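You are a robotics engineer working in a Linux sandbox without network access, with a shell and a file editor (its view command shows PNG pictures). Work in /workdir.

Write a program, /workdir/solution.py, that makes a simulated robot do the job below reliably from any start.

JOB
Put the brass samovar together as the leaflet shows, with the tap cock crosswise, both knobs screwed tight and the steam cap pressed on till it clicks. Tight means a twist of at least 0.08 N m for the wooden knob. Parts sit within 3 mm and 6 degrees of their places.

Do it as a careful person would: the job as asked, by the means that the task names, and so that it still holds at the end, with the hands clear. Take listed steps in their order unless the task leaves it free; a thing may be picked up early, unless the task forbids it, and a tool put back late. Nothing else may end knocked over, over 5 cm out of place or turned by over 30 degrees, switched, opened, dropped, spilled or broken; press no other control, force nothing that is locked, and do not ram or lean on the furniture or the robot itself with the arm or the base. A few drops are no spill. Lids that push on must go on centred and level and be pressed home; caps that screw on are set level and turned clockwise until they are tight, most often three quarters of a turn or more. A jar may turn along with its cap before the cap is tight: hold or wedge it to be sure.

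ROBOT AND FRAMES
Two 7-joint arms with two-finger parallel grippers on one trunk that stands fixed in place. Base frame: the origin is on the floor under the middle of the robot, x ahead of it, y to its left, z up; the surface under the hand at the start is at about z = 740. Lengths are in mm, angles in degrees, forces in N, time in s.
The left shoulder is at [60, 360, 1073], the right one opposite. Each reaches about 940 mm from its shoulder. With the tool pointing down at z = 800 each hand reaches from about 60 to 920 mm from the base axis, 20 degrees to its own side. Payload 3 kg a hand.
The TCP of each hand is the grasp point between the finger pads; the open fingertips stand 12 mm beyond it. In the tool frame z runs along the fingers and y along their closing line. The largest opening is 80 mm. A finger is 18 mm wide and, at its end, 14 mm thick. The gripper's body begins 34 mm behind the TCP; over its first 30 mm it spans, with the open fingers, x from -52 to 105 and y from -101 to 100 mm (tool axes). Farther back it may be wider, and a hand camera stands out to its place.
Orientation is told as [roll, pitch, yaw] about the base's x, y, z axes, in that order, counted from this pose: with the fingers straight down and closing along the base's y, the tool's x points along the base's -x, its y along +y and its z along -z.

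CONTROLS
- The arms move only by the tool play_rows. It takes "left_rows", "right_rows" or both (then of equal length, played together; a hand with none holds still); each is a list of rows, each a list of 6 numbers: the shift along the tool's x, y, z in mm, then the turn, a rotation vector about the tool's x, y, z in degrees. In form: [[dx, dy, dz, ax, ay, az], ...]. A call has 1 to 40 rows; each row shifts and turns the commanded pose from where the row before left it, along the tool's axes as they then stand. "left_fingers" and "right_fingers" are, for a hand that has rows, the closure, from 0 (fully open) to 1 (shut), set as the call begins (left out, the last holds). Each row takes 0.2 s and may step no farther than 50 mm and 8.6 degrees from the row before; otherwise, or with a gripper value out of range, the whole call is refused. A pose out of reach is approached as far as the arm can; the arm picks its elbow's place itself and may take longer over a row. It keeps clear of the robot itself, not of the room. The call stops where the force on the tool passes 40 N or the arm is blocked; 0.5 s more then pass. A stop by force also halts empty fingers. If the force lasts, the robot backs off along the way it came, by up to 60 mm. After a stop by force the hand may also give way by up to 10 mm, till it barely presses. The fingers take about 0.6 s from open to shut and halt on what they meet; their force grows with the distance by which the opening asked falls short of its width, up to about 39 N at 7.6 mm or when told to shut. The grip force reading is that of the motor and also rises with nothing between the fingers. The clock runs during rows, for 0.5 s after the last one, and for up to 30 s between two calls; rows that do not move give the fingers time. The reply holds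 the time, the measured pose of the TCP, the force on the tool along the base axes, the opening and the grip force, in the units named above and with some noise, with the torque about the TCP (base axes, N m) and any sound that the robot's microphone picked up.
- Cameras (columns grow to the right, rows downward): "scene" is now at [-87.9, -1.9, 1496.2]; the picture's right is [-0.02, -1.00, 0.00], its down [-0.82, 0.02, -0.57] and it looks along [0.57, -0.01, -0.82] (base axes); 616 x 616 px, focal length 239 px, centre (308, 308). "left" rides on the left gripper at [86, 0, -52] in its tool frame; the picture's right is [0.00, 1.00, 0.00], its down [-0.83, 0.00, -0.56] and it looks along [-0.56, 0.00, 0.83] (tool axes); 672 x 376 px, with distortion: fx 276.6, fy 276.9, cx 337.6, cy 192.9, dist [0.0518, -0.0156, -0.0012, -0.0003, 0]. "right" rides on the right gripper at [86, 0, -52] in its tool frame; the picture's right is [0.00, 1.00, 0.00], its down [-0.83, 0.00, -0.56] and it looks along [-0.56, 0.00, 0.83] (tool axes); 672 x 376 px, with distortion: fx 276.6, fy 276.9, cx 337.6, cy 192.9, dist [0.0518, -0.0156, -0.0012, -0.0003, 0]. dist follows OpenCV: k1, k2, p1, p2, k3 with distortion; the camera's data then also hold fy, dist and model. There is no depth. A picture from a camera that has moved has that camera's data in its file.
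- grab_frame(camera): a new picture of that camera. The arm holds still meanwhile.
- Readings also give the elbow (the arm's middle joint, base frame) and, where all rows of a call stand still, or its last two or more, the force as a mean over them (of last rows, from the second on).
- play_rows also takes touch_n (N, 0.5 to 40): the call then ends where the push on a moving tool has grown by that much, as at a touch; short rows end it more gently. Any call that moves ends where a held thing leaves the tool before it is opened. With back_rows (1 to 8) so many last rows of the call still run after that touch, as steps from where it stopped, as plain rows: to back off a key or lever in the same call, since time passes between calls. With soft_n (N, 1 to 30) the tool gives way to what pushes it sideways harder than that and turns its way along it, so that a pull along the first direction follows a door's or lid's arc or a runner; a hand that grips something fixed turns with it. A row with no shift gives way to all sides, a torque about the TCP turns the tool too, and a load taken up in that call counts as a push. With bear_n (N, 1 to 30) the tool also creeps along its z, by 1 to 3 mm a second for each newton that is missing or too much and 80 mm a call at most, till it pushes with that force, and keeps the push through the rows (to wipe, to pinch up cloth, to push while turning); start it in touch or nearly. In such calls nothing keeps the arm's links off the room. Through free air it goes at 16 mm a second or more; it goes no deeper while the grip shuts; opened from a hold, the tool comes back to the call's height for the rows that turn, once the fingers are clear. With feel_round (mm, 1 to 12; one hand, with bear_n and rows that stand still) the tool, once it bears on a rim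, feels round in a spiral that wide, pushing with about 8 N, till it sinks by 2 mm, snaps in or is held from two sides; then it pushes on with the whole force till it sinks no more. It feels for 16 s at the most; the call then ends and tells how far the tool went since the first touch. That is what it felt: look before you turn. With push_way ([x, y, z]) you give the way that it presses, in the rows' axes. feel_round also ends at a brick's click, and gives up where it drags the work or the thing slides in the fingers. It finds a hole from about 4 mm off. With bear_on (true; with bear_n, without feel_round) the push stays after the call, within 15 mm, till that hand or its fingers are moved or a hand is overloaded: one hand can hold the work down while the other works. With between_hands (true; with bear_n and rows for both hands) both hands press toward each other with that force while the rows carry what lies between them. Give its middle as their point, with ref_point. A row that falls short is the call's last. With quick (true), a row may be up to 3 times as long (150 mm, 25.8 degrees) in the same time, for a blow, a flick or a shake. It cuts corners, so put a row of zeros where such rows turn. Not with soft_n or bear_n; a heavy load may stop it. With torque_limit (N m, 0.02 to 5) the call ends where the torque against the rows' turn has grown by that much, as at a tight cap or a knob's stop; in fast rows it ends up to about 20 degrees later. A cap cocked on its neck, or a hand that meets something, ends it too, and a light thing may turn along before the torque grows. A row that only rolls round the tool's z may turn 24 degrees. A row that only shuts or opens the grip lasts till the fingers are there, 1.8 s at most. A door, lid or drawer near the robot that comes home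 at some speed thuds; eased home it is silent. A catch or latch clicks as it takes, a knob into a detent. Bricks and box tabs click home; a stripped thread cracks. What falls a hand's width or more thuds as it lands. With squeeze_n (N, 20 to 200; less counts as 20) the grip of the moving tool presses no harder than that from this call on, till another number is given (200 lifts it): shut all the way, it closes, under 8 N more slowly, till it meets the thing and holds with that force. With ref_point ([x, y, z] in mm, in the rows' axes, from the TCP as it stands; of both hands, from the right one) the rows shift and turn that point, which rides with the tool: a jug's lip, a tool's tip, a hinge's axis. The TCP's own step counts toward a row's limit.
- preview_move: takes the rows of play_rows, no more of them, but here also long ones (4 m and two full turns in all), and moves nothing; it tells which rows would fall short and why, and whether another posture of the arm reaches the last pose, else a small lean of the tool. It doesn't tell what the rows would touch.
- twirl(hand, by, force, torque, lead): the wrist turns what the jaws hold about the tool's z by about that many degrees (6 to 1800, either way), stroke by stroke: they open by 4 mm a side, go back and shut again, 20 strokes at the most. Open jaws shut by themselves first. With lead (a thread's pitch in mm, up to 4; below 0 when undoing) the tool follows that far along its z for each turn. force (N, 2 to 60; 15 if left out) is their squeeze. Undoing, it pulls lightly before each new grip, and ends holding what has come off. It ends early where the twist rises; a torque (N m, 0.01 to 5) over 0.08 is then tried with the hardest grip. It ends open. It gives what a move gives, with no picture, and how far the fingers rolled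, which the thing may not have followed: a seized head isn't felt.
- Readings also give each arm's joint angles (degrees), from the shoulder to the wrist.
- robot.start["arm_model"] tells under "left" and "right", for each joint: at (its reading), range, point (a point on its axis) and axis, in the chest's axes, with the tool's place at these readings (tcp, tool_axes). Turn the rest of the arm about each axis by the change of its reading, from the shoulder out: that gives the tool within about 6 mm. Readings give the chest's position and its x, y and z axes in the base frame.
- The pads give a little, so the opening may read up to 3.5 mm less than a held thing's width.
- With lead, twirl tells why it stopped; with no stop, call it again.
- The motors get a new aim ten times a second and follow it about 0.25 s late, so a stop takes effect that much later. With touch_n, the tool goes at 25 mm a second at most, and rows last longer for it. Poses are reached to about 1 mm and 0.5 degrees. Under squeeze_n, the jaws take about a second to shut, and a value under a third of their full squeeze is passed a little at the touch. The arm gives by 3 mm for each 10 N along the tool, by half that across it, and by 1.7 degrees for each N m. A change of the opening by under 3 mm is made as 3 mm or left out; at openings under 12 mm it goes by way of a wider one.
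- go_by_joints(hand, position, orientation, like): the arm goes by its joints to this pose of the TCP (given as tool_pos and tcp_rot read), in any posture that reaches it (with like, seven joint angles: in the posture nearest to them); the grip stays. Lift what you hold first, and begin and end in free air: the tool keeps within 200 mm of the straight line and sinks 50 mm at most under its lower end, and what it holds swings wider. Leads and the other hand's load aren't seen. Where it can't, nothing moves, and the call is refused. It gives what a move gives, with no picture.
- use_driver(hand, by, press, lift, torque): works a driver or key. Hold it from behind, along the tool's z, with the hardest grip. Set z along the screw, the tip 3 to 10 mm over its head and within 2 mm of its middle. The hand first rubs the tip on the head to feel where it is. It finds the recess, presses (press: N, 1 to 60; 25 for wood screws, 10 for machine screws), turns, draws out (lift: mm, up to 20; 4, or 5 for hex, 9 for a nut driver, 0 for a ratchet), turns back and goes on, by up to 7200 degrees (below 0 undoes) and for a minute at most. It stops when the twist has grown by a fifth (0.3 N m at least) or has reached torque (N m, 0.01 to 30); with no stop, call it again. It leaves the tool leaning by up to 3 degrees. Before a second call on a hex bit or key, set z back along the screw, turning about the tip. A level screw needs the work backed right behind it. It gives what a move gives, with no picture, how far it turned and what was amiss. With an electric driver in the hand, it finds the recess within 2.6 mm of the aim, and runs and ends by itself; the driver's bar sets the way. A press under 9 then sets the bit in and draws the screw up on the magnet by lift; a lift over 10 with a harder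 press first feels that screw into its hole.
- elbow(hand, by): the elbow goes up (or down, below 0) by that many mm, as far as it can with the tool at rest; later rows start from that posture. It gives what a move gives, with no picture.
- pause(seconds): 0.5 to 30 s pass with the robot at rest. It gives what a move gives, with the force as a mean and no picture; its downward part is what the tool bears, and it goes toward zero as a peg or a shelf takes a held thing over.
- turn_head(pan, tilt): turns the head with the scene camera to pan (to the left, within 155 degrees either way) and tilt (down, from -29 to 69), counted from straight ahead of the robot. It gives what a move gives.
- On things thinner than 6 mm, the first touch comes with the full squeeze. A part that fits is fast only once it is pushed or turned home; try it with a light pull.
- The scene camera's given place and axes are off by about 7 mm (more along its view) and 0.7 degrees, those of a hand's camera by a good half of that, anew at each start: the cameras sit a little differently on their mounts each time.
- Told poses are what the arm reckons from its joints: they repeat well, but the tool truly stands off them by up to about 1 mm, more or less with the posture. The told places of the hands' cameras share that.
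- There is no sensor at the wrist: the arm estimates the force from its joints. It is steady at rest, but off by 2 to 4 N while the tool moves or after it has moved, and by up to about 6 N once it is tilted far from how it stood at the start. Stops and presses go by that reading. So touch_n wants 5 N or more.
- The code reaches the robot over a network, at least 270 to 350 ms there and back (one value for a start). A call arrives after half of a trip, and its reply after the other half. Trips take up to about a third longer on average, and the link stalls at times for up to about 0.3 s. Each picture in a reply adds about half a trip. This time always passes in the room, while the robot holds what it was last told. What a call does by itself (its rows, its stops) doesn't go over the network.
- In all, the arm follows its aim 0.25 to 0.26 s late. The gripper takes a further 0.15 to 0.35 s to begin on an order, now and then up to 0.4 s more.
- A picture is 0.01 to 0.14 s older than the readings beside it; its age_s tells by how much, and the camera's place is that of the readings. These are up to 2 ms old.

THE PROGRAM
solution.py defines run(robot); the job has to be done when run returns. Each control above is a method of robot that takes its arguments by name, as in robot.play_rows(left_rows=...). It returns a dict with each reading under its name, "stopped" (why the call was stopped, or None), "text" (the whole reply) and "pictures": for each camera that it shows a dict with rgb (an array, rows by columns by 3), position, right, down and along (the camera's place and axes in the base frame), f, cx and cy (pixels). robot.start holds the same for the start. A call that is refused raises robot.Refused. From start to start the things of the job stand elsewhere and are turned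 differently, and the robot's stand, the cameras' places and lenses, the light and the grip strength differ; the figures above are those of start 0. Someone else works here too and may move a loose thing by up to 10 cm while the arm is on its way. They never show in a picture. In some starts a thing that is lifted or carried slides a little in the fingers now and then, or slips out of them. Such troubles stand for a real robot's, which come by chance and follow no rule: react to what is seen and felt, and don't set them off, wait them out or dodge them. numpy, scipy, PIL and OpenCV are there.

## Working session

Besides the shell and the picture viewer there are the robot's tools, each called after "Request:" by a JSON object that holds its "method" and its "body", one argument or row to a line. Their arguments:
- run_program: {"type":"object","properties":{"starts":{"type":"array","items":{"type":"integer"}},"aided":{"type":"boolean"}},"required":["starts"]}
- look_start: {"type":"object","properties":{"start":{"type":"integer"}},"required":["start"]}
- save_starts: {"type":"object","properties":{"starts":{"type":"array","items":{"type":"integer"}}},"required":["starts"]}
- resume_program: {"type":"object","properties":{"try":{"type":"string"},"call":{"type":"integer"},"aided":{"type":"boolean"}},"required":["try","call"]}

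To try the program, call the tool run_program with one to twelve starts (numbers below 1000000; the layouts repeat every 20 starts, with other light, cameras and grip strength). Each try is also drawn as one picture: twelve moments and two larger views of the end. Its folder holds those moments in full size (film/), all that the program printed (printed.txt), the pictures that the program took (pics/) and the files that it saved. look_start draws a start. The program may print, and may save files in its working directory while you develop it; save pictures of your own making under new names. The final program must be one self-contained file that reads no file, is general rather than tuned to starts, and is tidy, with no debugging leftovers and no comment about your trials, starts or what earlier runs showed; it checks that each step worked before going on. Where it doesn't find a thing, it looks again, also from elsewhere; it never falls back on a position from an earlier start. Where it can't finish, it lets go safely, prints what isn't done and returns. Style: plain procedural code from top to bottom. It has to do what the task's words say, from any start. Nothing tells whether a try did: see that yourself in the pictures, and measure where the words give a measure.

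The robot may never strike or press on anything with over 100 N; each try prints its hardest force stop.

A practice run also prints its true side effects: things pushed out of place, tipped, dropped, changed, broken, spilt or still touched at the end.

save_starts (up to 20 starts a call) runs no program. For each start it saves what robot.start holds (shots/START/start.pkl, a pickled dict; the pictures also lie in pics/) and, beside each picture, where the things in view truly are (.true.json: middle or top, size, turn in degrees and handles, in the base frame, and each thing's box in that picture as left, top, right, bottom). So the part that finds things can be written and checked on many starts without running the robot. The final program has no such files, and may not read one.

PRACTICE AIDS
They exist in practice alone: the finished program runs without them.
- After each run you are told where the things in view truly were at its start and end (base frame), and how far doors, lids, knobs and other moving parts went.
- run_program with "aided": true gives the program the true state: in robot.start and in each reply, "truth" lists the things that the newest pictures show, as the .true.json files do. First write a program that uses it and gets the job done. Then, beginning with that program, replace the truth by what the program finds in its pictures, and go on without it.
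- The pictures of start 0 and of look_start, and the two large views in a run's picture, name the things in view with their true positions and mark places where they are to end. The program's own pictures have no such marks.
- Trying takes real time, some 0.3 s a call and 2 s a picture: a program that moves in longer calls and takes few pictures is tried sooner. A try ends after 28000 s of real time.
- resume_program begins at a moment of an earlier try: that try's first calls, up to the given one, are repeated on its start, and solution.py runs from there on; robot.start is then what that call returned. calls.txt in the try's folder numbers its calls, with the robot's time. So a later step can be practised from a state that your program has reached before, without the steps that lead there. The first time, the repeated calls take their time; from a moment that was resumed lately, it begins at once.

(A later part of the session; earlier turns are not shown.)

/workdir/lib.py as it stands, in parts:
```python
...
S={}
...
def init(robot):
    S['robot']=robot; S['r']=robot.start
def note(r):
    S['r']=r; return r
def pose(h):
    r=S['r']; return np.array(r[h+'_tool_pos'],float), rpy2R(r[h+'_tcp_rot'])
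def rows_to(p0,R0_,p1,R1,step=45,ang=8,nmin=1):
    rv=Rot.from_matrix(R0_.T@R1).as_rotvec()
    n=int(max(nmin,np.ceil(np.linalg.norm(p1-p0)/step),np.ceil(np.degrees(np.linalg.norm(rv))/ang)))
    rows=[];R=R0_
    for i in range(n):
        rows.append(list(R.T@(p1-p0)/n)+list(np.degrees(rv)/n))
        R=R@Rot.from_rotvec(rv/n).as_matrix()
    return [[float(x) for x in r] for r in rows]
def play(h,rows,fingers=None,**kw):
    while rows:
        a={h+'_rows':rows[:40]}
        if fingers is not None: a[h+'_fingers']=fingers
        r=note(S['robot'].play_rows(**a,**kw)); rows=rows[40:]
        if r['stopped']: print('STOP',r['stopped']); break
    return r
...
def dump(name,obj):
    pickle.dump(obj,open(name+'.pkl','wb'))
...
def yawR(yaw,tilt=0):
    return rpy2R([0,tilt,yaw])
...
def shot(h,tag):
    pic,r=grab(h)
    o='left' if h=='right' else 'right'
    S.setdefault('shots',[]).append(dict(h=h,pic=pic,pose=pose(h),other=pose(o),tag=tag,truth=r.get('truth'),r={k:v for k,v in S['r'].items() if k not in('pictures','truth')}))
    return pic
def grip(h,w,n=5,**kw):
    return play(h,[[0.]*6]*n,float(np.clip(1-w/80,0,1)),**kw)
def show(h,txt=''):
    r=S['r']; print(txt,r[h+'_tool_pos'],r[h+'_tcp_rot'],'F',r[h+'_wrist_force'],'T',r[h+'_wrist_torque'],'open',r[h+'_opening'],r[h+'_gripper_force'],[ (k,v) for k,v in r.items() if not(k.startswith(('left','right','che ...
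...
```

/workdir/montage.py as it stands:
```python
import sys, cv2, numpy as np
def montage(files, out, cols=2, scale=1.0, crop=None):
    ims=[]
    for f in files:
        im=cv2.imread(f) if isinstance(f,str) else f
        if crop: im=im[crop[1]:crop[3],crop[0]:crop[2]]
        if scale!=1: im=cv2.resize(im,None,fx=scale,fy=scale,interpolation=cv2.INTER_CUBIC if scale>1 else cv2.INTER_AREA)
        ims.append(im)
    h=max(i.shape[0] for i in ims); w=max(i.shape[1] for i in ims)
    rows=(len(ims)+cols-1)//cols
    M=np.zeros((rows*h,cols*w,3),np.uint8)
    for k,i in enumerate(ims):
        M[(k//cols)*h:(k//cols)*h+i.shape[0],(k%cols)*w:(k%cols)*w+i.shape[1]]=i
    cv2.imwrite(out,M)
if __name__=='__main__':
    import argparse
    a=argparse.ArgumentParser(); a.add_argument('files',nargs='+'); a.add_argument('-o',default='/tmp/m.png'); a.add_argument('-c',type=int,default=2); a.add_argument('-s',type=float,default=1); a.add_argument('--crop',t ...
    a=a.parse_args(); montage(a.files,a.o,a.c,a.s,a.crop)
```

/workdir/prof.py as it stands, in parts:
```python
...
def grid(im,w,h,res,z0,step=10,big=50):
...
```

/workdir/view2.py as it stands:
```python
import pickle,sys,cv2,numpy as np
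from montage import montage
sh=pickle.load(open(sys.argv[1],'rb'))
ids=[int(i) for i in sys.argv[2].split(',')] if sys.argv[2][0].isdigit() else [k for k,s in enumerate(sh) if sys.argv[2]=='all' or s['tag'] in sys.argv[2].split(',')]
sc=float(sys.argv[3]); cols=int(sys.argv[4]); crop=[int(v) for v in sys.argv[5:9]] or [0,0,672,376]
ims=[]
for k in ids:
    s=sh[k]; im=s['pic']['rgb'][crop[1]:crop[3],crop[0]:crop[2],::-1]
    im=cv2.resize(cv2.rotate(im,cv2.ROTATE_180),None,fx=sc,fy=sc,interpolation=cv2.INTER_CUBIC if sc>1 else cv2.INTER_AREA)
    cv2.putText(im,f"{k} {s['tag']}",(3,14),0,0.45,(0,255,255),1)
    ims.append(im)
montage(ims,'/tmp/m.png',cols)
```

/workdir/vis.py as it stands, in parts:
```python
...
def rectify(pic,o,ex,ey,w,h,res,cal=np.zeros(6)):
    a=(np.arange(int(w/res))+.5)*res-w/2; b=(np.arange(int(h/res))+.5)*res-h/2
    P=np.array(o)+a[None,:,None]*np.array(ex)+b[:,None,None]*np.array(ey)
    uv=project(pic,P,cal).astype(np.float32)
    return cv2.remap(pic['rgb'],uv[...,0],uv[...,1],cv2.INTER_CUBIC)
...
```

View /tmp/m1.png

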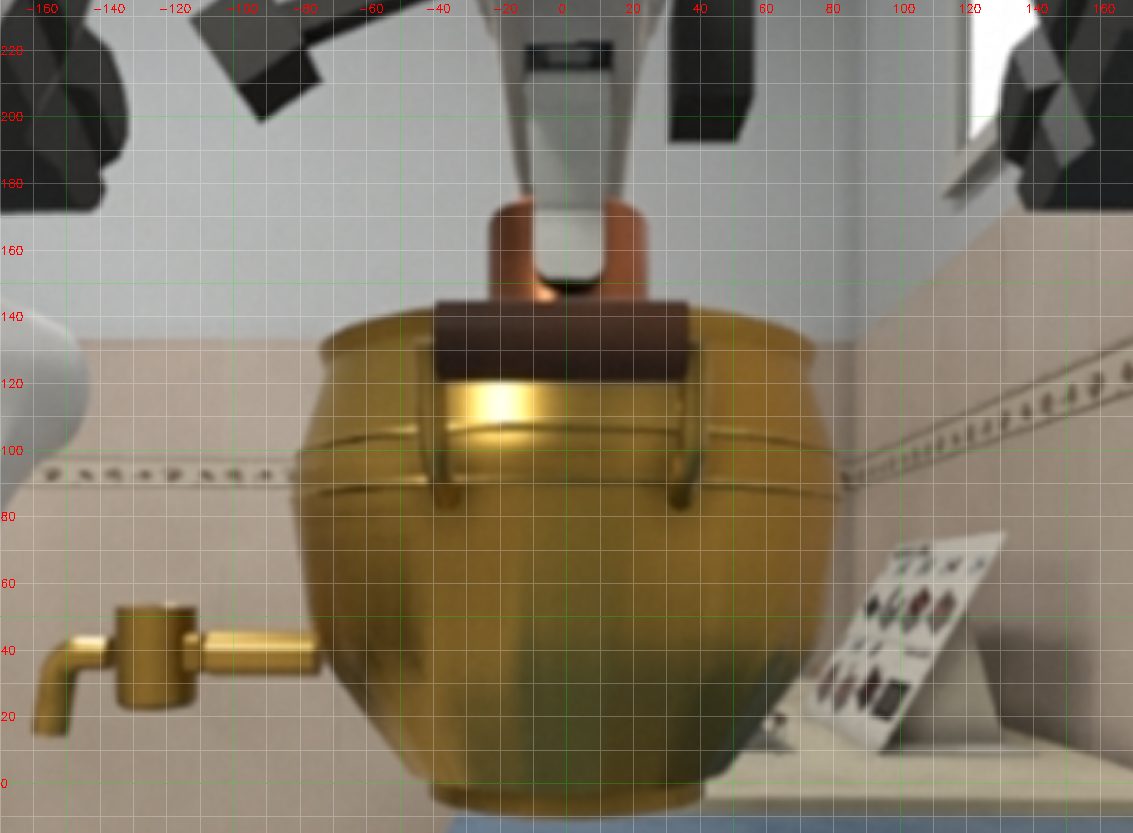

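View /tmp/m2.png

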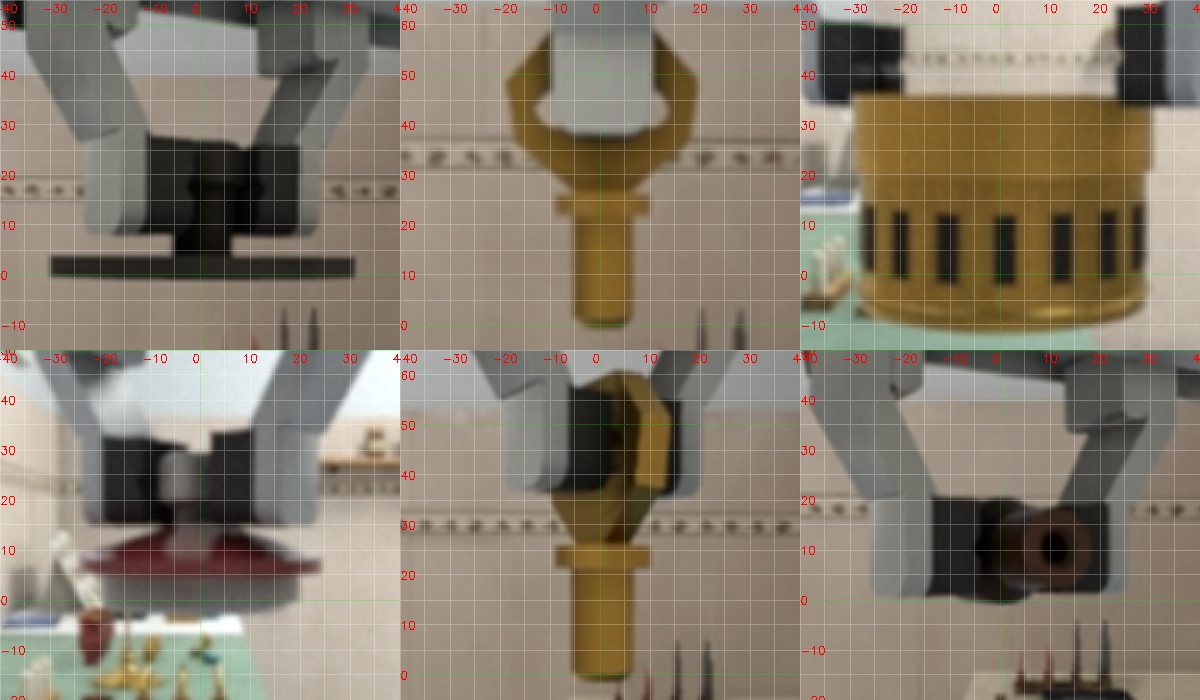

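View /tmp/m3.png

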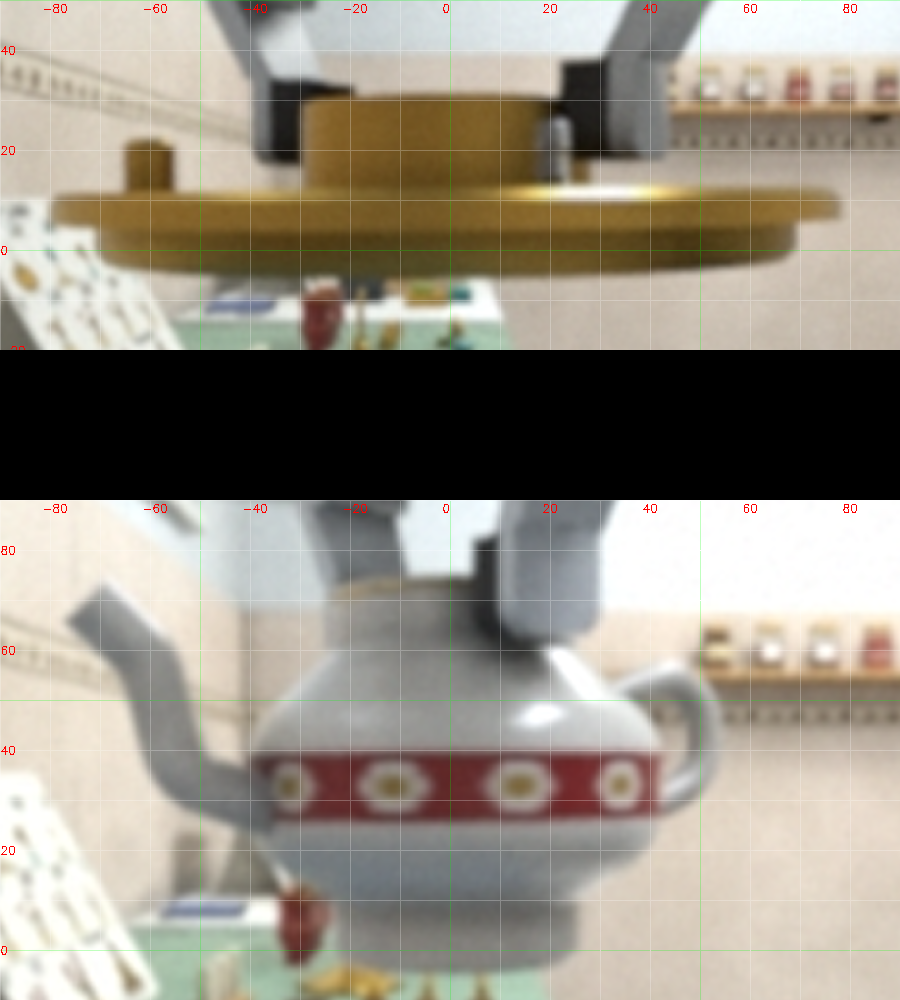

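```bash
cd /workdir
cat > lib2.py <<'E'
CMD={}
def cmd(h):
    if h not in CMD: CMD[h]=pose(h)
    return CMD[h]
def go(h,p,R=None,w=None,step=45,ang=8,rest=0,**kw):
    p0,Ra=cmd(h)
    if R is None: R=Ra
    p=np.array(p,float)
    r=play(h,rows_to(p0,Ra,p,R,step,ang)+[[0.]*6]*rest,None if w is None else float(1-w/80),**kw)
    CMD[h]=pose(h) if r['stopped'] or 'bear_n' in kw else (p,R)
    q,Rq=pose(h); ea=np.degrees(Rot.from_matrix(Rq.T@R).magnitude())
    if not r['stopped'] and (np.linalg.norm(q-p)>2.5 or ea>1): print('go err',h,np.round(p),np.round(q-p,1),round(ea,1))
    return r
def via(h,p,R,z=1000,w=None):
    p0,_=cmd(h); z=max(z,p[2])
    if p0[2]<z-2: go(h,[p0[0],p0[1],z],step=30)
    go(h,[p[0],p[1],z],R,w)
    if z>p[2]: go(h,p,R,step=30)
def tr(*names):
    for t in S['r']['truth']:
        if any(n in t['name'] for n in names): print('   TRUE',t['name'],t['centre'],t['yaw'],t['tilt'],t['foot_top_z'],{k:v for k,v in t.items() if k not in('name','centre','yaw','tilt','foot_top_z','size','box')})
def extra(r=None):
    r=r or S['r']
    print('   TEXT',[l for l in r['text'].split('\n') if not l.startswith(('left_','right_','chest','head','clock','stops so'))])
def U(deg): return np.array([np.cos(np.radians(deg)),np.sin(np.radians(deg)),0])
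Z=np.array([0,0,1.])
E
cat > e4.py <<'E'
def run(robot):
    init(robot)
    F=np.array([555.6,35.4,0])
    L,Rt='left','right'
    go(Rt,[400,-350,1050],yawR(0))
    via(L,[494.7,242.4,800],yawR(0),900,40); show(L,'a')
    for i in range(3): note(robot.pause(seconds=0.5)); show(L,'pause')
    go(L,[494.7,242.4,760],step=15,rest=2); show(L,'b'); grip(L,0); 
    via(L,F+Z*830,yawR(-30),850); go(L,F+Z*830,rest=2); show(L,'over')
    go(L,F+Z*790,step=3,touch_n=6); show(L,'grate down'); extra()
    grip(L,26); go(L,F+Z*900); shot(L,'grate in'); tr('grate','foot')
    B=np.array([741.3,289,0])
    via(L,B+Z*940,yawR(4+45),1000,75); go(L,B+Z*893,step=15,rest=2); grip(L,0)
    via(L,F+Z*965,yawR(4+45-94),980); go(L,F+Z*965,rest=2); show(L,'over')
    go(L,F+Z*935,step=3,touch_n=10); show(L,'boiler down'); extra()
    grip(L,70); go(L,F+Z*1060); shot(L,'boiler in'); tr('boiler','foot')
    # lid
    go(L,[450,400,1060],yawR(0))
    D=np.array([680.4,-321.2,0])
    via(Rt,D+Z*810,yawR(4+90),950,75); go(Rt,D+Z*769,step=15,rest=2); grip(Rt,0); show(Rt,'lid')
    dump('shots',S['shots'])
    print(robot.preview_move(left_rows=[[0,0,0,0,0,200]])); print(robot.preview_move(left_rows=[[-700,0,0,0,0,0]])['text']); print(robot.preview_move(left_rows=[[0,0,10,0,0,0]])['text'])
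E
cat lib.py lib2.py e4.py > solution.py
```

```text
(no output)
```

Request:
{"method": "run_program", "body": {
  "starts": [24],
  "aided": true
}}

```text
start 24: the program ran to its end; ended at 65 s after 37 calls; force stops 0; side effects: csam lid is still touched; picture: runs/006_start24/film.png
truly, at the start (base frame, mm): samovar foot middle [555.0, 36.0, 771.0], turned 170.0 degrees; fire grate middle [495.0, 243.0, 753.0], turned 90.0 degrees; samovar boiler middle [701.0, 287.0, 824.0], turned -86.0 degrees; tap cock middle [515.0, 153.0, 769.0], turned 86.0 degrees; samovar lid middle [680.0, -321.0, 754.0], turned -86.0 degrees; samovar crown middle [634.0, -168.0, 760.0], turned -55.0 degrees; small teapot middle [496.0, -454.0, 776.0], turned -152.0 degrees; small teapot lid middle [717.0, -495.0, 755.0], turned 155.0 degrees; wooden knob middle [698.0, -11.0, 751.0], turned -160.0 degrees; wooden knob middle [681.0, -55.0, 751.0], turned 0.0 degrees; steam cap middle [458.0, 142.0, 748.0], turned 179.0 degrees; leaflet middle [940.0, -293.0, 873.0], turned -103.0 degrees
truly, at the end (base frame, mm): samovar foot middle [555.0, 36.0, 771.0], turned 170.0 degrees; samovar boiler middle [555.0, 75.0, 878.0], turned -180.0 degrees; tap cock middle [515.0, 153.0, 769.0], turned 86.0 degrees; samovar lid middle [681.0, -321.0, 755.0], turned -86.0 degrees; samovar crown middle [634.0, -168.0, 760.0], turned -55.0 degrees; small teapot middle [496.0, -454.0, 776.0], turned -152.0 degrees; small teapot lid middle [717.0, -495.0, 755.0], turned 155.0 degrees; steam cap middle [458.0, 142.0, 748.0], turned 179.0 degrees; leaflet middle [940.0, -293.0, 873.0], turned -103.0 degrees
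w a turn about the tool's z of: [230.0, -130.0]", "stopped in row 9 (left hand): the force on the tool changed by as much as was asked; the commanded pose now lies on the row's line, as far along as the tool got"]
   TRUE samovar foot [555.0, 36.0, 771.0] 170.0 0 [740.0, 802.0] {}
   TRUE samovar boiler [555.0, 75.0, 878.0] -180.0 0 [794.0, 962.0] {}
go err right [ 680. -321.  769.] [ 1.6 -0.3  4.1] 0.9
lid [680.7, -321.0, 769.3] [-0.2, -0.1, 94.0] F [1.2, -1.0, 2.3] T [0.2, -0.06, 0.04] open 55.6 33.1 []
{'stopped': None, 'text': 'every row is in reach', 'every row is in reach': '', 'truth': [{'name': 'samovar foot', 'centre': [555.0, 36.0, 771.0], 'size': [132.0, 132.0, 62.0], 'yaw': 170.0, 'tilt': 0, 'foot_top_z': [740.0, 802.0]}, {'name': 'fire grate', 'centre': [556.0, 35.0, 799.0], 'size': [59.0, 59.0, 26.0], 'yaw': 60.0, 'tilt': 0, 'foot_top_z': [786.0, 812.0]}, {'name': 'samovar boiler', 'centre': [555.0, 75.0, 878.0], 'size': [232.0, 239.0, 168.0], 'yaw': -180.0, 'tilt': 0, 'foot_top_z': [794.0, 962.0]}, {'name': 'tap cock', 'centre': [515.0, 153.0, 769.0], 'size': [38.0, 19.0, 58.0], 'yaw': 86.0, 'tilt': 0, 'foot_top_z': [740.0, 798.0]}, {'name': 'samovar lid', 'centre': [681.0, -321.0, 755.0], 'size': [146.0, 146.0, 29.0], 'yaw': -86.0, 'tilt': 0, 'foot_top_z': [740.0, 769.0]}, {'name': 'samovar crown', 'centre': [634.0, -168.0, 760.0], 'size': [59.0, 59.0, 40.0], 'yaw': -55.0, 'tilt': 0, 'foot_top_z': [740.0, 780.0]}, {'name': 'small teapot', 'centre': [496.0, -454.0, 776.0], 'size': [144.0, 79.0, 72.0], 'yaw': -152.0, 'tilt': 0, 'foot_top_z': [740.0, 812.0]}, {'name': 'small teapot lid', 'centre': [717.0, -495.0, 755.0], 'size': [48.0, 48.0, 30.0], 'yaw': 155.0, 'tilt': 0, 'foot_top_z': [740.0, 770.0]}, {'name': 'wooden knob', 'centre': [698.0, -11.0, 751.0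], 'size': [21.0, 21.0, 35.0], 'yaw': -160.0, 'tilt': 92, 'foot_top_z': [739.0, 762.0]}, {'name': 'wooden knob', 'centre': [681.0, -55.0, 751.0], 'size': [21.0, 21.0, 35.0], 'yaw': 0.0, 'tilt': 92, 'foot_top_z': [739.0, 762.0]}, {'name': 'steam cap', 'centre': [458.0, 142.0, 748.0], 'size': [16.0, 16.0, 23.0], 'yaw': 179.0, 'tilt': 90, 'foot_top_z': [740.0, 756.0]}, {'name': 'leaflet', 'centre': [940.0, -293.0, 873.0], 'size': [420.0, 193.0, 265.0], 'yaw': -103.0, 'tilt': 0, 'foot_top_z': [740.0, 1005.0]}], 'pictures': {}}
left hand would fall short: row 1 (row 1: the arm is stretched; short by 310.0 mm and 0.0 degrees; no clear posture reaches the last pose from here)
every row is in reach
```

```bash
cd /workdir; d=$(ls -d runs/* | tail -1); cut -c1-330 $d/printed.txt | head -20; tail -2 $d/calls.txt
```

```text
a [494.2, 242.2, 800.4] [0.0, 0.1, -0.2] F [1.5, 0.1, 1.4] T [0.06, 0.18, 0.09] open 40.0 0.1 []
pause [494.4, 242.5, 800.5] [0.0, 0.0, -0.2] F [1.4, 0.3, 1.3] T [0.02, 0.17, 0.07] open 40.0 0.1 []
pause [494.4, 242.5, 800.5] [0.0, 0.0, -0.2] F [1.5, 0.3, 1.3] T [0.03, 0.19, 0.07] open 40.0 0.1 []
pause [494.4, 242.5, 800.5] [0.0, 0.0, -0.2] F [1.4, 0.3, 1.3] T [0.03, 0.18, 0.05] open 40.0 0.1 []
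b [494.5, 242.8, 760.5] [0.0, 0.0, -0.1] F [0.8, 1.3, 0.7] T [-0.1, 0.0, 0.07] open 40.0 0.1 []
over [555.4, 35.8, 830.2] [0.1, -0.1, -30.0] F [1.0, -0.3, -0.2] T [0.07, 0.12, 0.11] open 14.4 32.3 []
STOP stopped in row 11 (left hand): the force on the tool changed by as much as was asked; the commanded pose now lies on the row's line, as far along as the tool got
grate down [555.8, 35.4, 806.4] [0.1, -0.1, -30.0] F [0.4, -0.2, 0.0] T [0.18, 0.13, -0.04] open 14.6 33.2 [('stopped', "stopped in row 11 (left hand): the force on the tool changed by as much as was asked; the commanded pose now lies on the row's line, as far along as the tool got"), ('stopped in row 11 (left hand)', "the force
   TEXT ["left joints allow a turn about the tool's z of: [250.0, -150.0]", "stopped in row 11 (left hand): the force on the tool changed by as much as was asked; the commanded pose now lies on the row's line, as far along as the tool got"]
   TRUE samovar foot [555.0, 36.0, 771.0] 170.0 0 [740.0, 802.0] {}
   TRUE fire grate [556.0, 35.0, 799.0] 60.0 0 [786.0, 812.0] {}
over [555.6, 35.6, 964.9] [-0.2, 0.2, -45.0] F [0.5, 0.2, -7.0] T [-0.04, -0.04, -0.03] open 46.4 32.8 []
STOP stopped in row 9 (left hand): the force on the tool changed by as much as was asked; the commanded pose now lies on the row's line, as far along as the tool got
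boiler down [555.5, 35.4, 946.3] [-0.1, 0.2, -45.0] F [1.3, -0.5, -5.6] T [0.17, 0.2, 0.07] open 46.4 33.3 [('stopped', "stopped in row 9 (left hand): the force on the tool changed by as much as was asked; the commanded pose now lies on the row's line, as far along as the tool got"), ('stopped in row 9 (left hand)', "the force o
   TEXT ["left joints allow a turn about the tool's z of: [230.0, -130.0]", "stopped in row 9 (left hand): the force on the tool changed by as much as was asked; the commanded pose now lies on the row's line, as far along as the tool got"]
   TRUE samovar foot [555.0, 36.0, 771.0] 170.0 0 [740.0, 802.0] {}
   TRUE samovar boiler [555.0, 75.0, 878.0] -180.0 0 [794.0, 962.0] {}
go err right [ 680. -321.  769.] [ 1.6 -0.3  4.1] 0.9
lid [680.7, -321.0, 769.3] [-0.2, -0.1, 94.0] F [1.2, -1.0, 2.3] T [0.2, -0.06, 0.04] open 55.6 33.1 []
{'stopped': None, 'text': 'every row is in reach', 'every row is in reach': '', 'truth': [{'name': 'samovar foot', 'centre': [555.0, 36.0, 771.0], 'size': [132.0, 132.0, 62.0], 'yaw': 170.0, 'tilt': 0, 'foot_top_z': [740.0, 802.0]}, {'name': 'fire grate', 'centre': [556.0, 35.0, 799.0], 'size': [59.0, 59.0, 26.0], 'yaw': 60.0, '
36 64.4 s preview_move
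37 64.7 s preview_move
```

```bash
cd /workdir; cat > t.py <<'E'
import pickle
from prof import *
s4=pickle.load(open('runs/004_start4/shots.pkl','rb'))
def U(d): return np.array([np.cos(np.radians(d)),np.sin(np.radians(d)),0])
def plane(s,o,ex,ey,w,h,res,step=5):
    return grid(rectify(s['pic'],o,ex,-np.array(ey),w,h,res,cal[s['h']]),w,h,res,0,step)
D=np.r_[ce['lid'],740]
ims=[]
for k,ang in [(9,94),(9,-86),(9,4)]:
    ims.append(plane(s4[k],D+57*U(ang)+[0,0,15],U(-86),[0,0,1],30,30,.1))
for k,ang in [(8,94),(8,-86),(8,4)]:
    ims.append(plane(s4[k],D+57*U(ang)+[0,0,20],U(-86),U(4),30,30,.1))
montage(ims,'/tmp/m1.png',6)
ims=[plane(s4[28],[681,-55,750.5],U(0),U(90),50,30,.1),plane(s4[48],[458,142,748],U(179),U(269),50,30,.1),plane(s4[58],np.r_[ce['boiler'],792.5]+123*U(184),U(184),U(274),50,30,.1)]
montage(ims,'/tmp/m2.png',3)
montage(['/tmp/m1.png','/tmp/m2.png'],'/tmp/m.png',1)
E
python3 t.py
```

```text
(no output)
```

View /tmp/m.png

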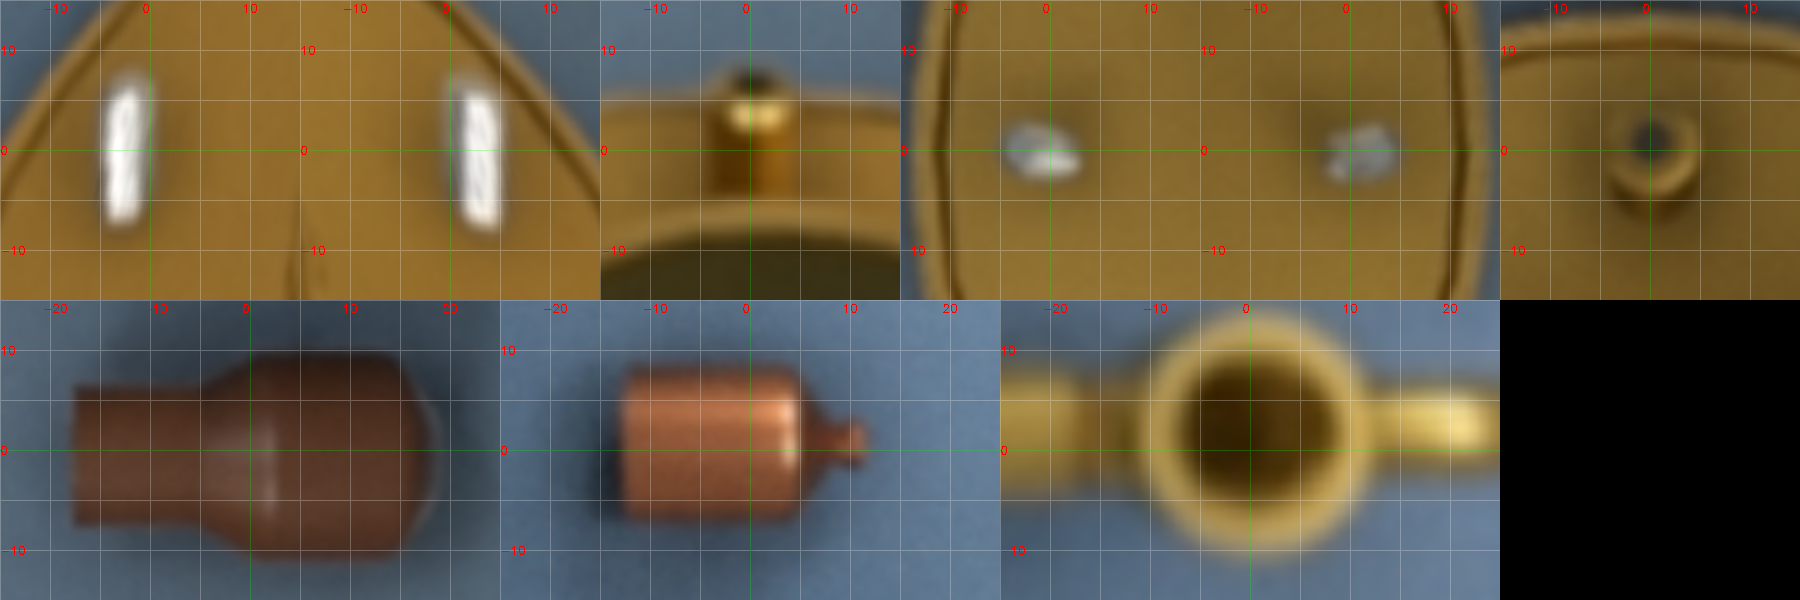

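```bash
cd /workdir; tail -6 runs/006_start24/calls.txt
sed -i "s/,\[ (k,v) for k,v in r.items().*$/)/" lib.py
cat > e5.py <<'E'
def handover(A,B,off,H,sg):
    RA=yawR(90*sg,-45); RB=yawR(-90*sg,-45); a=-RB[:,2]
    go(A,H,RA,rest=2); show(A,'A at H')
    T=H+3*RA[:,2]+off*a
    go(B,T+a*120,RB,w=40); go(B,T+a*50,rest=2); shot(B,'ho50'); shot(A,'hoA')
    go(B,T+a*20,step=10); go(B,T,step=5,rest=2,touch_n=8); show(B,'B at'); show(A,'A'); extra(); shot(B,'ho0')
    grip(B,0); show(B,'B shut'); show(A,'A'); grip(A,40); show(B,'A open'); 
    go(B,T+a*60,step=10); shot(B,'inB')
    go(A,H+RA[:,2]*-120); go(A,[400,-380*sg,1080],yawR(0))
def run(robot):
    init(robot)
    F=np.array([555.4,35.2,0])
    L,Rt='left','right'
    via(Rt,F+Z*1000,yawR(0),1010); go(Rt,F+Z*1000,rest=2)
    go(Rt,F+Z*935,step=4,touch_n=8); show(Rt,'lid down'); grip(Rt,75); go(Rt,F+Z*1050); shot(Rt,'lid'); tr('lid','boiler')
    go(Rt,[450,-300,1050])
    C=np.array([515,153,786.]); R=yawR(-4,-25)
    via(L,C-R[:,2]*50,R,1000,60); go(L,C,step=15,rest=2); grip(L,0); show(L,'cock'); shot(L,'cock')
    T=F+124*U(90)+Z*(794+52.5-22+46); R=yawR(-90,-25)
    go(L,C+Z*60,step=15); go(L,T+Z*40+U(90)*80,R,step=25); go(L,T+Z*32,rest=2); shot(L,'cock over'); tr('cock')
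    go(L,T-Z*3,step=3,touch_n=5); show(L,'cock down'); shot(L,'cock down'); tr('cock','boiler'); grip(L,55); go(L,T-R[:,2]*70); shot(L,'cock in'); tr('cock','boiler')
    go(L,[450,350,1080],yawR(0))
    K=np.array([665.5,-55.3,753.5])
    via(Rt,K+Z*40,yawR(0),1050,32); go(Rt,K,step=10,rest=2); grip(Rt,0); show(Rt,'knob'); shot(Rt,'knob'); go(Rt,K+Z*300,step=25)
    handover(Rt,L,30,np.array([430,-50,1070.]),1); tr('knob')
    T=F+59*U(180)
    go(L,T+Z*1050,yawR(0)); go(L,T+Z*980,rest=2); shot(L,'knob over'); tr('knob')
    dump('shots',S['shots'])
    go(L,T+Z*955,step=2,touch_n=6); show(L,'knob down'); shot(L,'knob down'); tr('knob')
    dump('shots',S['shots'])
E
cat lib.py lib2.py e5.py > solution.py
```

```text
32 59.4 s play_rows
33 61.3 s play_rows
34 63.8 s play_rows
35 64.1 s preview_move
36 64.4 s preview_move
37 64.7 s preview_move
```

Request:
{"method": "resume_program", "body": {
  "try": "runs/006_start24",
  "call": 34,
  "aided": true
}}

```text
start 24: the program ran to its end; ended at 157 s after 49 calls; force stops 2, the hardest at 72 N; side effects: csam knob1 is still touched; picture: runs/007_start24/film.png
truly, at the start (base frame, mm): samovar foot middle [555.0, 36.0, 771.0], turned 170.0 degrees; fire grate middle [495.0, 243.0, 753.0], turned 90.0 degrees; samovar boiler middle [701.0, 287.0, 824.0], turned -86.0 degrees; tap cock middle [515.0, 153.0, 769.0], turned 86.0 degrees; samovar lid middle [680.0, -321.0, 754.0], turned -86.0 degrees; samovar crown middle [634.0, -168.0, 760.0], turned -55.0 degrees; small teapot middle [496.0, -454.0, 776.0], turned -152.0 degrees; small teapot lid middle [717.0, -495.0, 755.0], turned 155.0 degrees; wooden knob middle [698.0, -11.0, 751.0], turned -160.0 degrees; wooden knob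 middle [681.0, -55.0, 751.0], turned 0.0 degrees; steam cap middle [458.0, 142.0, 748.0], turned 179.0 degrees; leaflet middle [940.0, -293.0, 873.0], turned -103.0 degrees
truly, at the end (base frame, mm): samovar foot middle [575.0, 14.0, 771.0], turned 168.0 degrees; fire grate middle [575.0, 13.0, 799.0], turned 53.0 degrees; samovar boiler middle [579.0, 146.0, 813.0], turned -138.0 degrees; tap cock middle [561.0, 174.0, 749.0], turned 144.0 degrees; samovar lid middle [626.0, 165.0, 852.0], turned -138.0 degrees; samovar crown middle [634.0, -168.0, 760.0], turned -55.0 degrees; small teapot middle [496.0, -454.0, 776.0], turned -152.0 degrees; small teapot lid middle [717.0, -495.0, 755.0], turned 155.0 degrees; wooden knob middle [698.0, -11.0, 751.0], turned -160.0 degrees; wooden knob middle [496.0, 36.0, 940.0], turned -1.0 degrees; steam cap middle [457.0, 182.0, 748.0], turned -74.0 degrees
{}
STOP stopped in row 6 (left hand): the force on the tool passed its limit at 72 N (the readings are from after the stop); the commanded pose is now the measured one
STOP stopped in row 2 (left hand): the force on the tool passed its limit at 40 N (the readings are from after the stop); the commanded pose is now the measured one
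cock [514.4, 155.2, 793.4] [-0.5, -26.1, -3.8] F [0.9, 1.2, 2.8] T [-0.08, 0.16, 0.12] open 0.0 25.7
go err left [515. 153. 846.] [0.4 0.3 3.1] 0.1
go err left [555. 239. 910.] [0.  0.7 3.4] 0.1
go err left [555. 159. 902.] [0.9 0.8 3.4] 0.3
   TRUE tap cock [561.0, 174.0, 749.0] 144.0 101 [734.0, 764.0] {}
STOP stopped in row 4 (left hand): the force on the tool changed by as much as was asked; the commanded pose now lies on the row's line, as far along as the tool got
cock down [556.2, 159.7, 901.8] [0.1, -24.8, -89.9] F [1.1, 2.0, 1.2] T [-0.13, 0.13, 0.12] open 0.0 0.1
   TRUE samovar boiler [579.0, 146.0, 813.0] -138.0 54 [644.0, 982.0] {}
   TRUE tap cock [561.0, 174.0, 749.0] 144.0 101 [734.0, 764.0] {}
   TRUE samovar boiler [579.0, 146.0, 813.0] -138.0 54 [644.0, 982.0] {}
   TRUE tap cock [561.0, 174.0, 749.0] 144.0 101 [734.0, 764.0] {}
knob [666.4, -54.9, 754.0] [0.0, 0.1, 0.0] F [1.1, -0.8, 0.2] T [0.13, -0.02, 0.18] open 12.8 32.7
A at H [430.8, -50.0, 1070.7] [0.1, -45.3, 89.7] F [-1.1, 0.9, -2.6] T [0.4, -0.26, 0.0] open 12.8 33.1
B at [429.9, -25.8, 1089.7] [0.0, -45.2, -90.1] F [1.1, -1.0, 1.2] T [0.11, 0.23, 0.12] open 40.0 0.0
A [431.0, -49.9, 1070.6] [0.1, -45.3, 89.7] F [-0.5, 0.1, -1.9] T [0.28, 0.06, 0.2] open 12.8 33.0
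   TEXT ["left joints allow a turn about the tool's z of: [200.0, -200.0]"]
B shut [430.6, -25.5, 1089.6] [0.0, -45.2, -90.1] F [3.5, -0.4, 1.0] T [0.08, 0.18, 0.14] open 19.2 33.1
A [430.3, -49.7, 1070.6] [0.0, -45.3, 89.8] F [-3.1, 0.3, -2.1] T [0.22, -0.08, 0.14] open 12.8 33.1
A open [429.8, -25.7, 1089.9] [0.0, -45.2, -90.1] F [0.9, -0.5, 0.8] T [0.07, 0.22, 0.08] open 19.2 32.6
   TRUE wooden knob [698.0, -11.0, 751.0] -160.0 92 [739.0, 762.0] {}
   TRUE wooden knob [430.0, 5.0, 1120.0] -91.0 47 [1101.0, 1140.0] {}
   TRUE wooden knob [698.0, -11.0, 751.0] -160.0 92 [739.0, 762.0] {}
   TRUE wooden knob [496.0, 36.0, 964.0] -1.0 1 [946.0, 982.0] {}
knob down [496.2, 35.5, 956.0] [-0.2, 0.3, -0.4] F [1.5, 0.5, 0.9] T [-0.02, 0.11, 0.05] open 19.2 33.3
   TRUE wooden knob [698.0, -11.0, 751.0] -160.0 92 [739.0, 762.0] {}
   TRUE wooden knob [496.0, 36.0, 940.0] -1.0 1 [922.0, 958.0] {}
```

```bash
cd /workdir; head -5 runs/007_start24/printed.txt | cut -c1-200;  head -14 runs/007_start24/calls.txt; python3 view2.py runs/007_start24/shots.pkl lid,knob,ho50,hoA,ho0,inB 0.9 3
```

```text
STOP stopped in row 16 (right hand): the force on the tool changed by as much as was asked; the commanded pose now lies on the row's line, as far along as the tool got
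lid down [556.4, 35.3, 948.1] [0.0, 0.1, -0.2] F [0.0, -1.8, 0.3] T [0.27, -0.07, 0.19] open 55.4 31.9
   TRUE samovar boiler [555.0, 75.0, 878.0] -180.0 0 [794.0, 962.0] {}
   TRUE samovar lid [556.0, 36.0, 927.0] 179.0 0 [913.0, 942.0] {}
   TRUE small teapot lid [717.0, -495.0, 755.0] 155.0 0 [740.0, 770.0] {}
1 1.9 s play_rows
2 3.8 s play_rows
3 5.4 s play_rows
4 6.8 s pause
5 8.1 s pause
6 9.4 s pause
7 11.2 s play_rows
8 13.7 s play_rows
9 15.1 s play_rows
10 17.0 s play_rows
11 18.0 s play_rows
12 19.4 s play_rows
13 22.4 s play_rows
14 24.5 s play_rows
```

View /tmp/m.png

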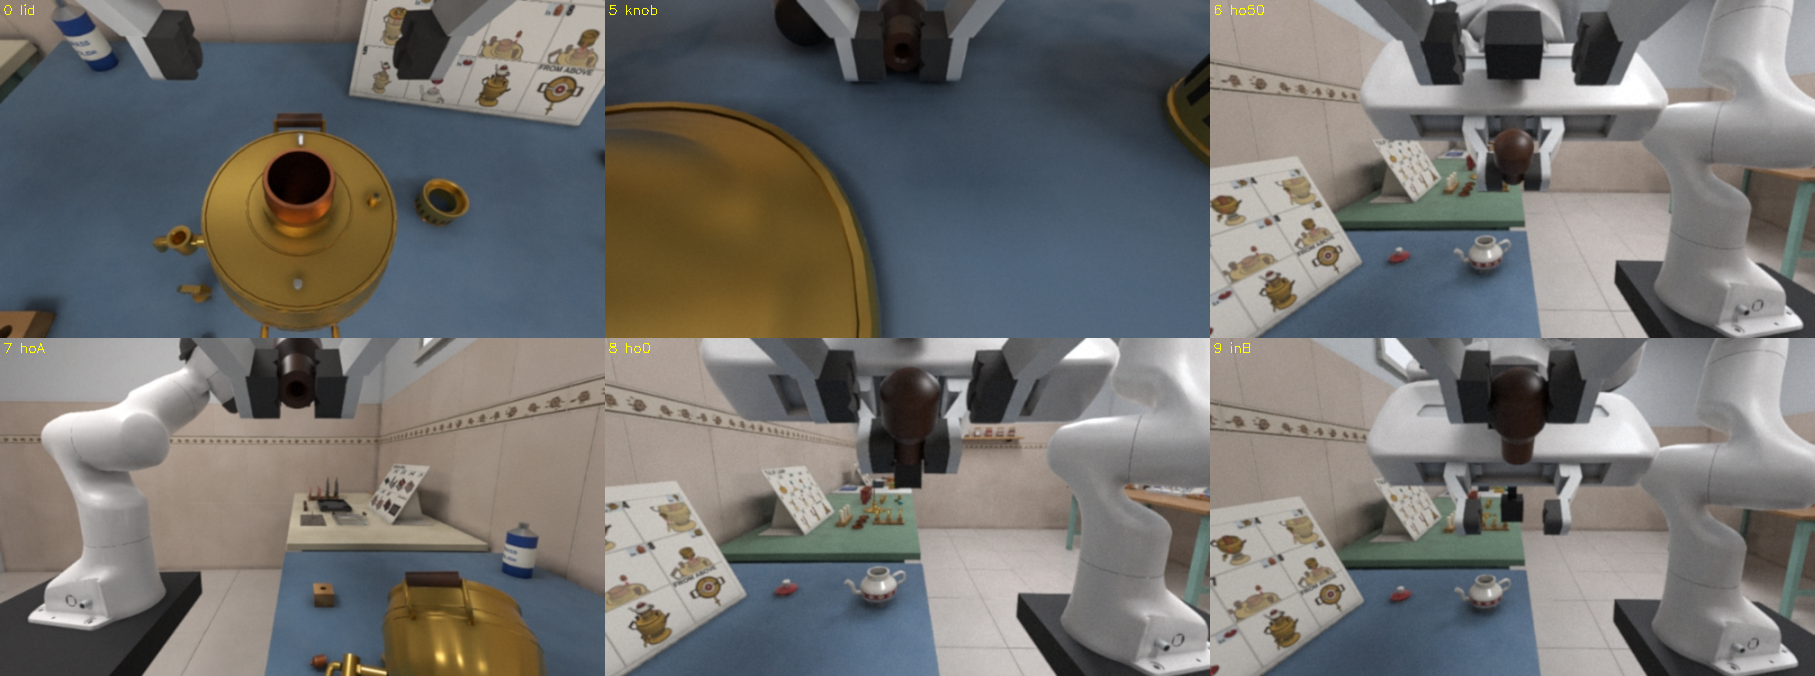

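```bash
cd /workdir; sed -n 14,20p runs/006_start24/calls.txt
python3 - <<'E'
s=open('e5.py').read()
s=s[:s.index('def run')]
s+='''
def run(robot):
    init(robot)
    F=np.array([555.4,35.4,0])
    L,Rt='left','right'
    C=np.array([515,153,788.]); via(L,C+Z*40,yawR(86),900,30); go(L,C,step=15,rest=2); grip(L,0); go(L,C+Z*50,step=15)
    C=np.array([520,470,788.]); go(L,C+Z*50); go(L,C+Z*10,rest=1); go(L,C+Z*.3,step=3,rest=1); grip(L,30); go(L,C+Z*70)
    P=np.array([460,142,753.]); via(L,P+Z*40,yawR(-1),870,30); go(L,P,step=10,rest=2); grip(L,0); go(L,P+Z*60,step=15)
    P=np.array([500,250,753.]); go(L,P+Z*60,yawR(119)); go(L,P+Z*10,rest=1); go(L,P+Z*.3,step=3,rest=1); grip(L,30); go(L,P+Z*150); go(L,P+Z*250,yawR(30))
    B=np.array([741.3,289,0])
    via(L,B+Z*940,yawR(4+45),1000,75); go(L,B+Z*893,step=15,rest=2); grip(L,0)
    via(L,F+Z*965,yawR(4+45-94),980); go(L,F+Z*965,rest=2); 
    go(L,F+Z*935,step=3,touch_n=10); show(L,'boiler down')
    grip(L,70); go(L,F+Z*1060); 
    C=np.array([520,470,786.]); R=yawR(-4,-25)
    via(L,C-R[:,2]*50,R,1060,60); go(L,C,step=15,rest=2); grip(L,0); show(L,'cock'); shot(L,'cock'); tr('cock','cap')
    T=F+124*U(90)+Z*(794+52.5-22+46); R=yawR(-90,-25)
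    go(L,C+Z*120,step=15); go(L,T+Z*40+U(90)*80,R,step=25); go(L,T+Z*32,rest=2); shot(L,'cock over'); tr('cock')
    go(L,T-Z*3,step=3,touch_n=5); show(L,'cock down'); shot(L,'cock down'); tr('cock','boiler'); grip(L,55); go(L,T-R[:,2]*70); shot(L,'cock in'); tr('cock','boiler')
    go(L,[450,350,1080],yawR(0))
    D=np.array([680.4,-321.2,0])
    via(Rt,D+Z*810,yawR(4+90),950,75); go(Rt,D+Z*769,step=15,rest=2); grip(Rt,0); show(Rt,'lid')
    via(Rt,F+Z*1000,yawR(0),1010); go(Rt,F+Z*1000,rest=2)
    go(Rt,F+Z*935,step=4,touch_n=8); show(Rt,'lid down')
    go(Rt,cmd(Rt)[0],rest=2,bear_n=10,feel_round=4); show(Rt,'felt'); extra()
    grip(Rt,75); go(Rt,F+Z*1050); shot(Rt,'lid'); tr('lid','boiler')
    K=np.array([665.5,-55.3,753.5])
    dump('shots',S['shots'])
'''
open('e6.py','w').write(s)
E
cat lib.py lib2.py e6.py > solution.py
```

```text
14 24.5 s play_rows
15 25.9 s play_rows
16 26.2 s grab_frame
17 28.1 s play_rows
18 30.9 s play_rows
19 32.1 s play_rows
20 34.2 s play_rows
```

```bash
cd /workdir; python3 - <<'E'
s=open('e6.py').read()
s=s.replace("    B=np.array([741.3","""    go(L,[500,330,1000])
    K=np.array([690,-55.3,753.5]); via(Rt,K+Z*60,yawR(0),900,34); go(Rt,K,step=10,rest=2); grip(Rt,0); go(Rt,K+Z*100,step=15)
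    K=np.array([540,-280,753.5]); go(Rt,K+Z*100); go(Rt,K+Z*10,rest=1); go(Rt,K+Z*.3,step=3,rest=1); grip(Rt,34); go(Rt,K+Z*200); shot(Rt,'knob'); tr('knob')
    B=np.array([741.3""")
open('e6.py','w').write(s)
E
cat lib.py lib2.py e6.py > solution.py
```

```text
(no output)
```

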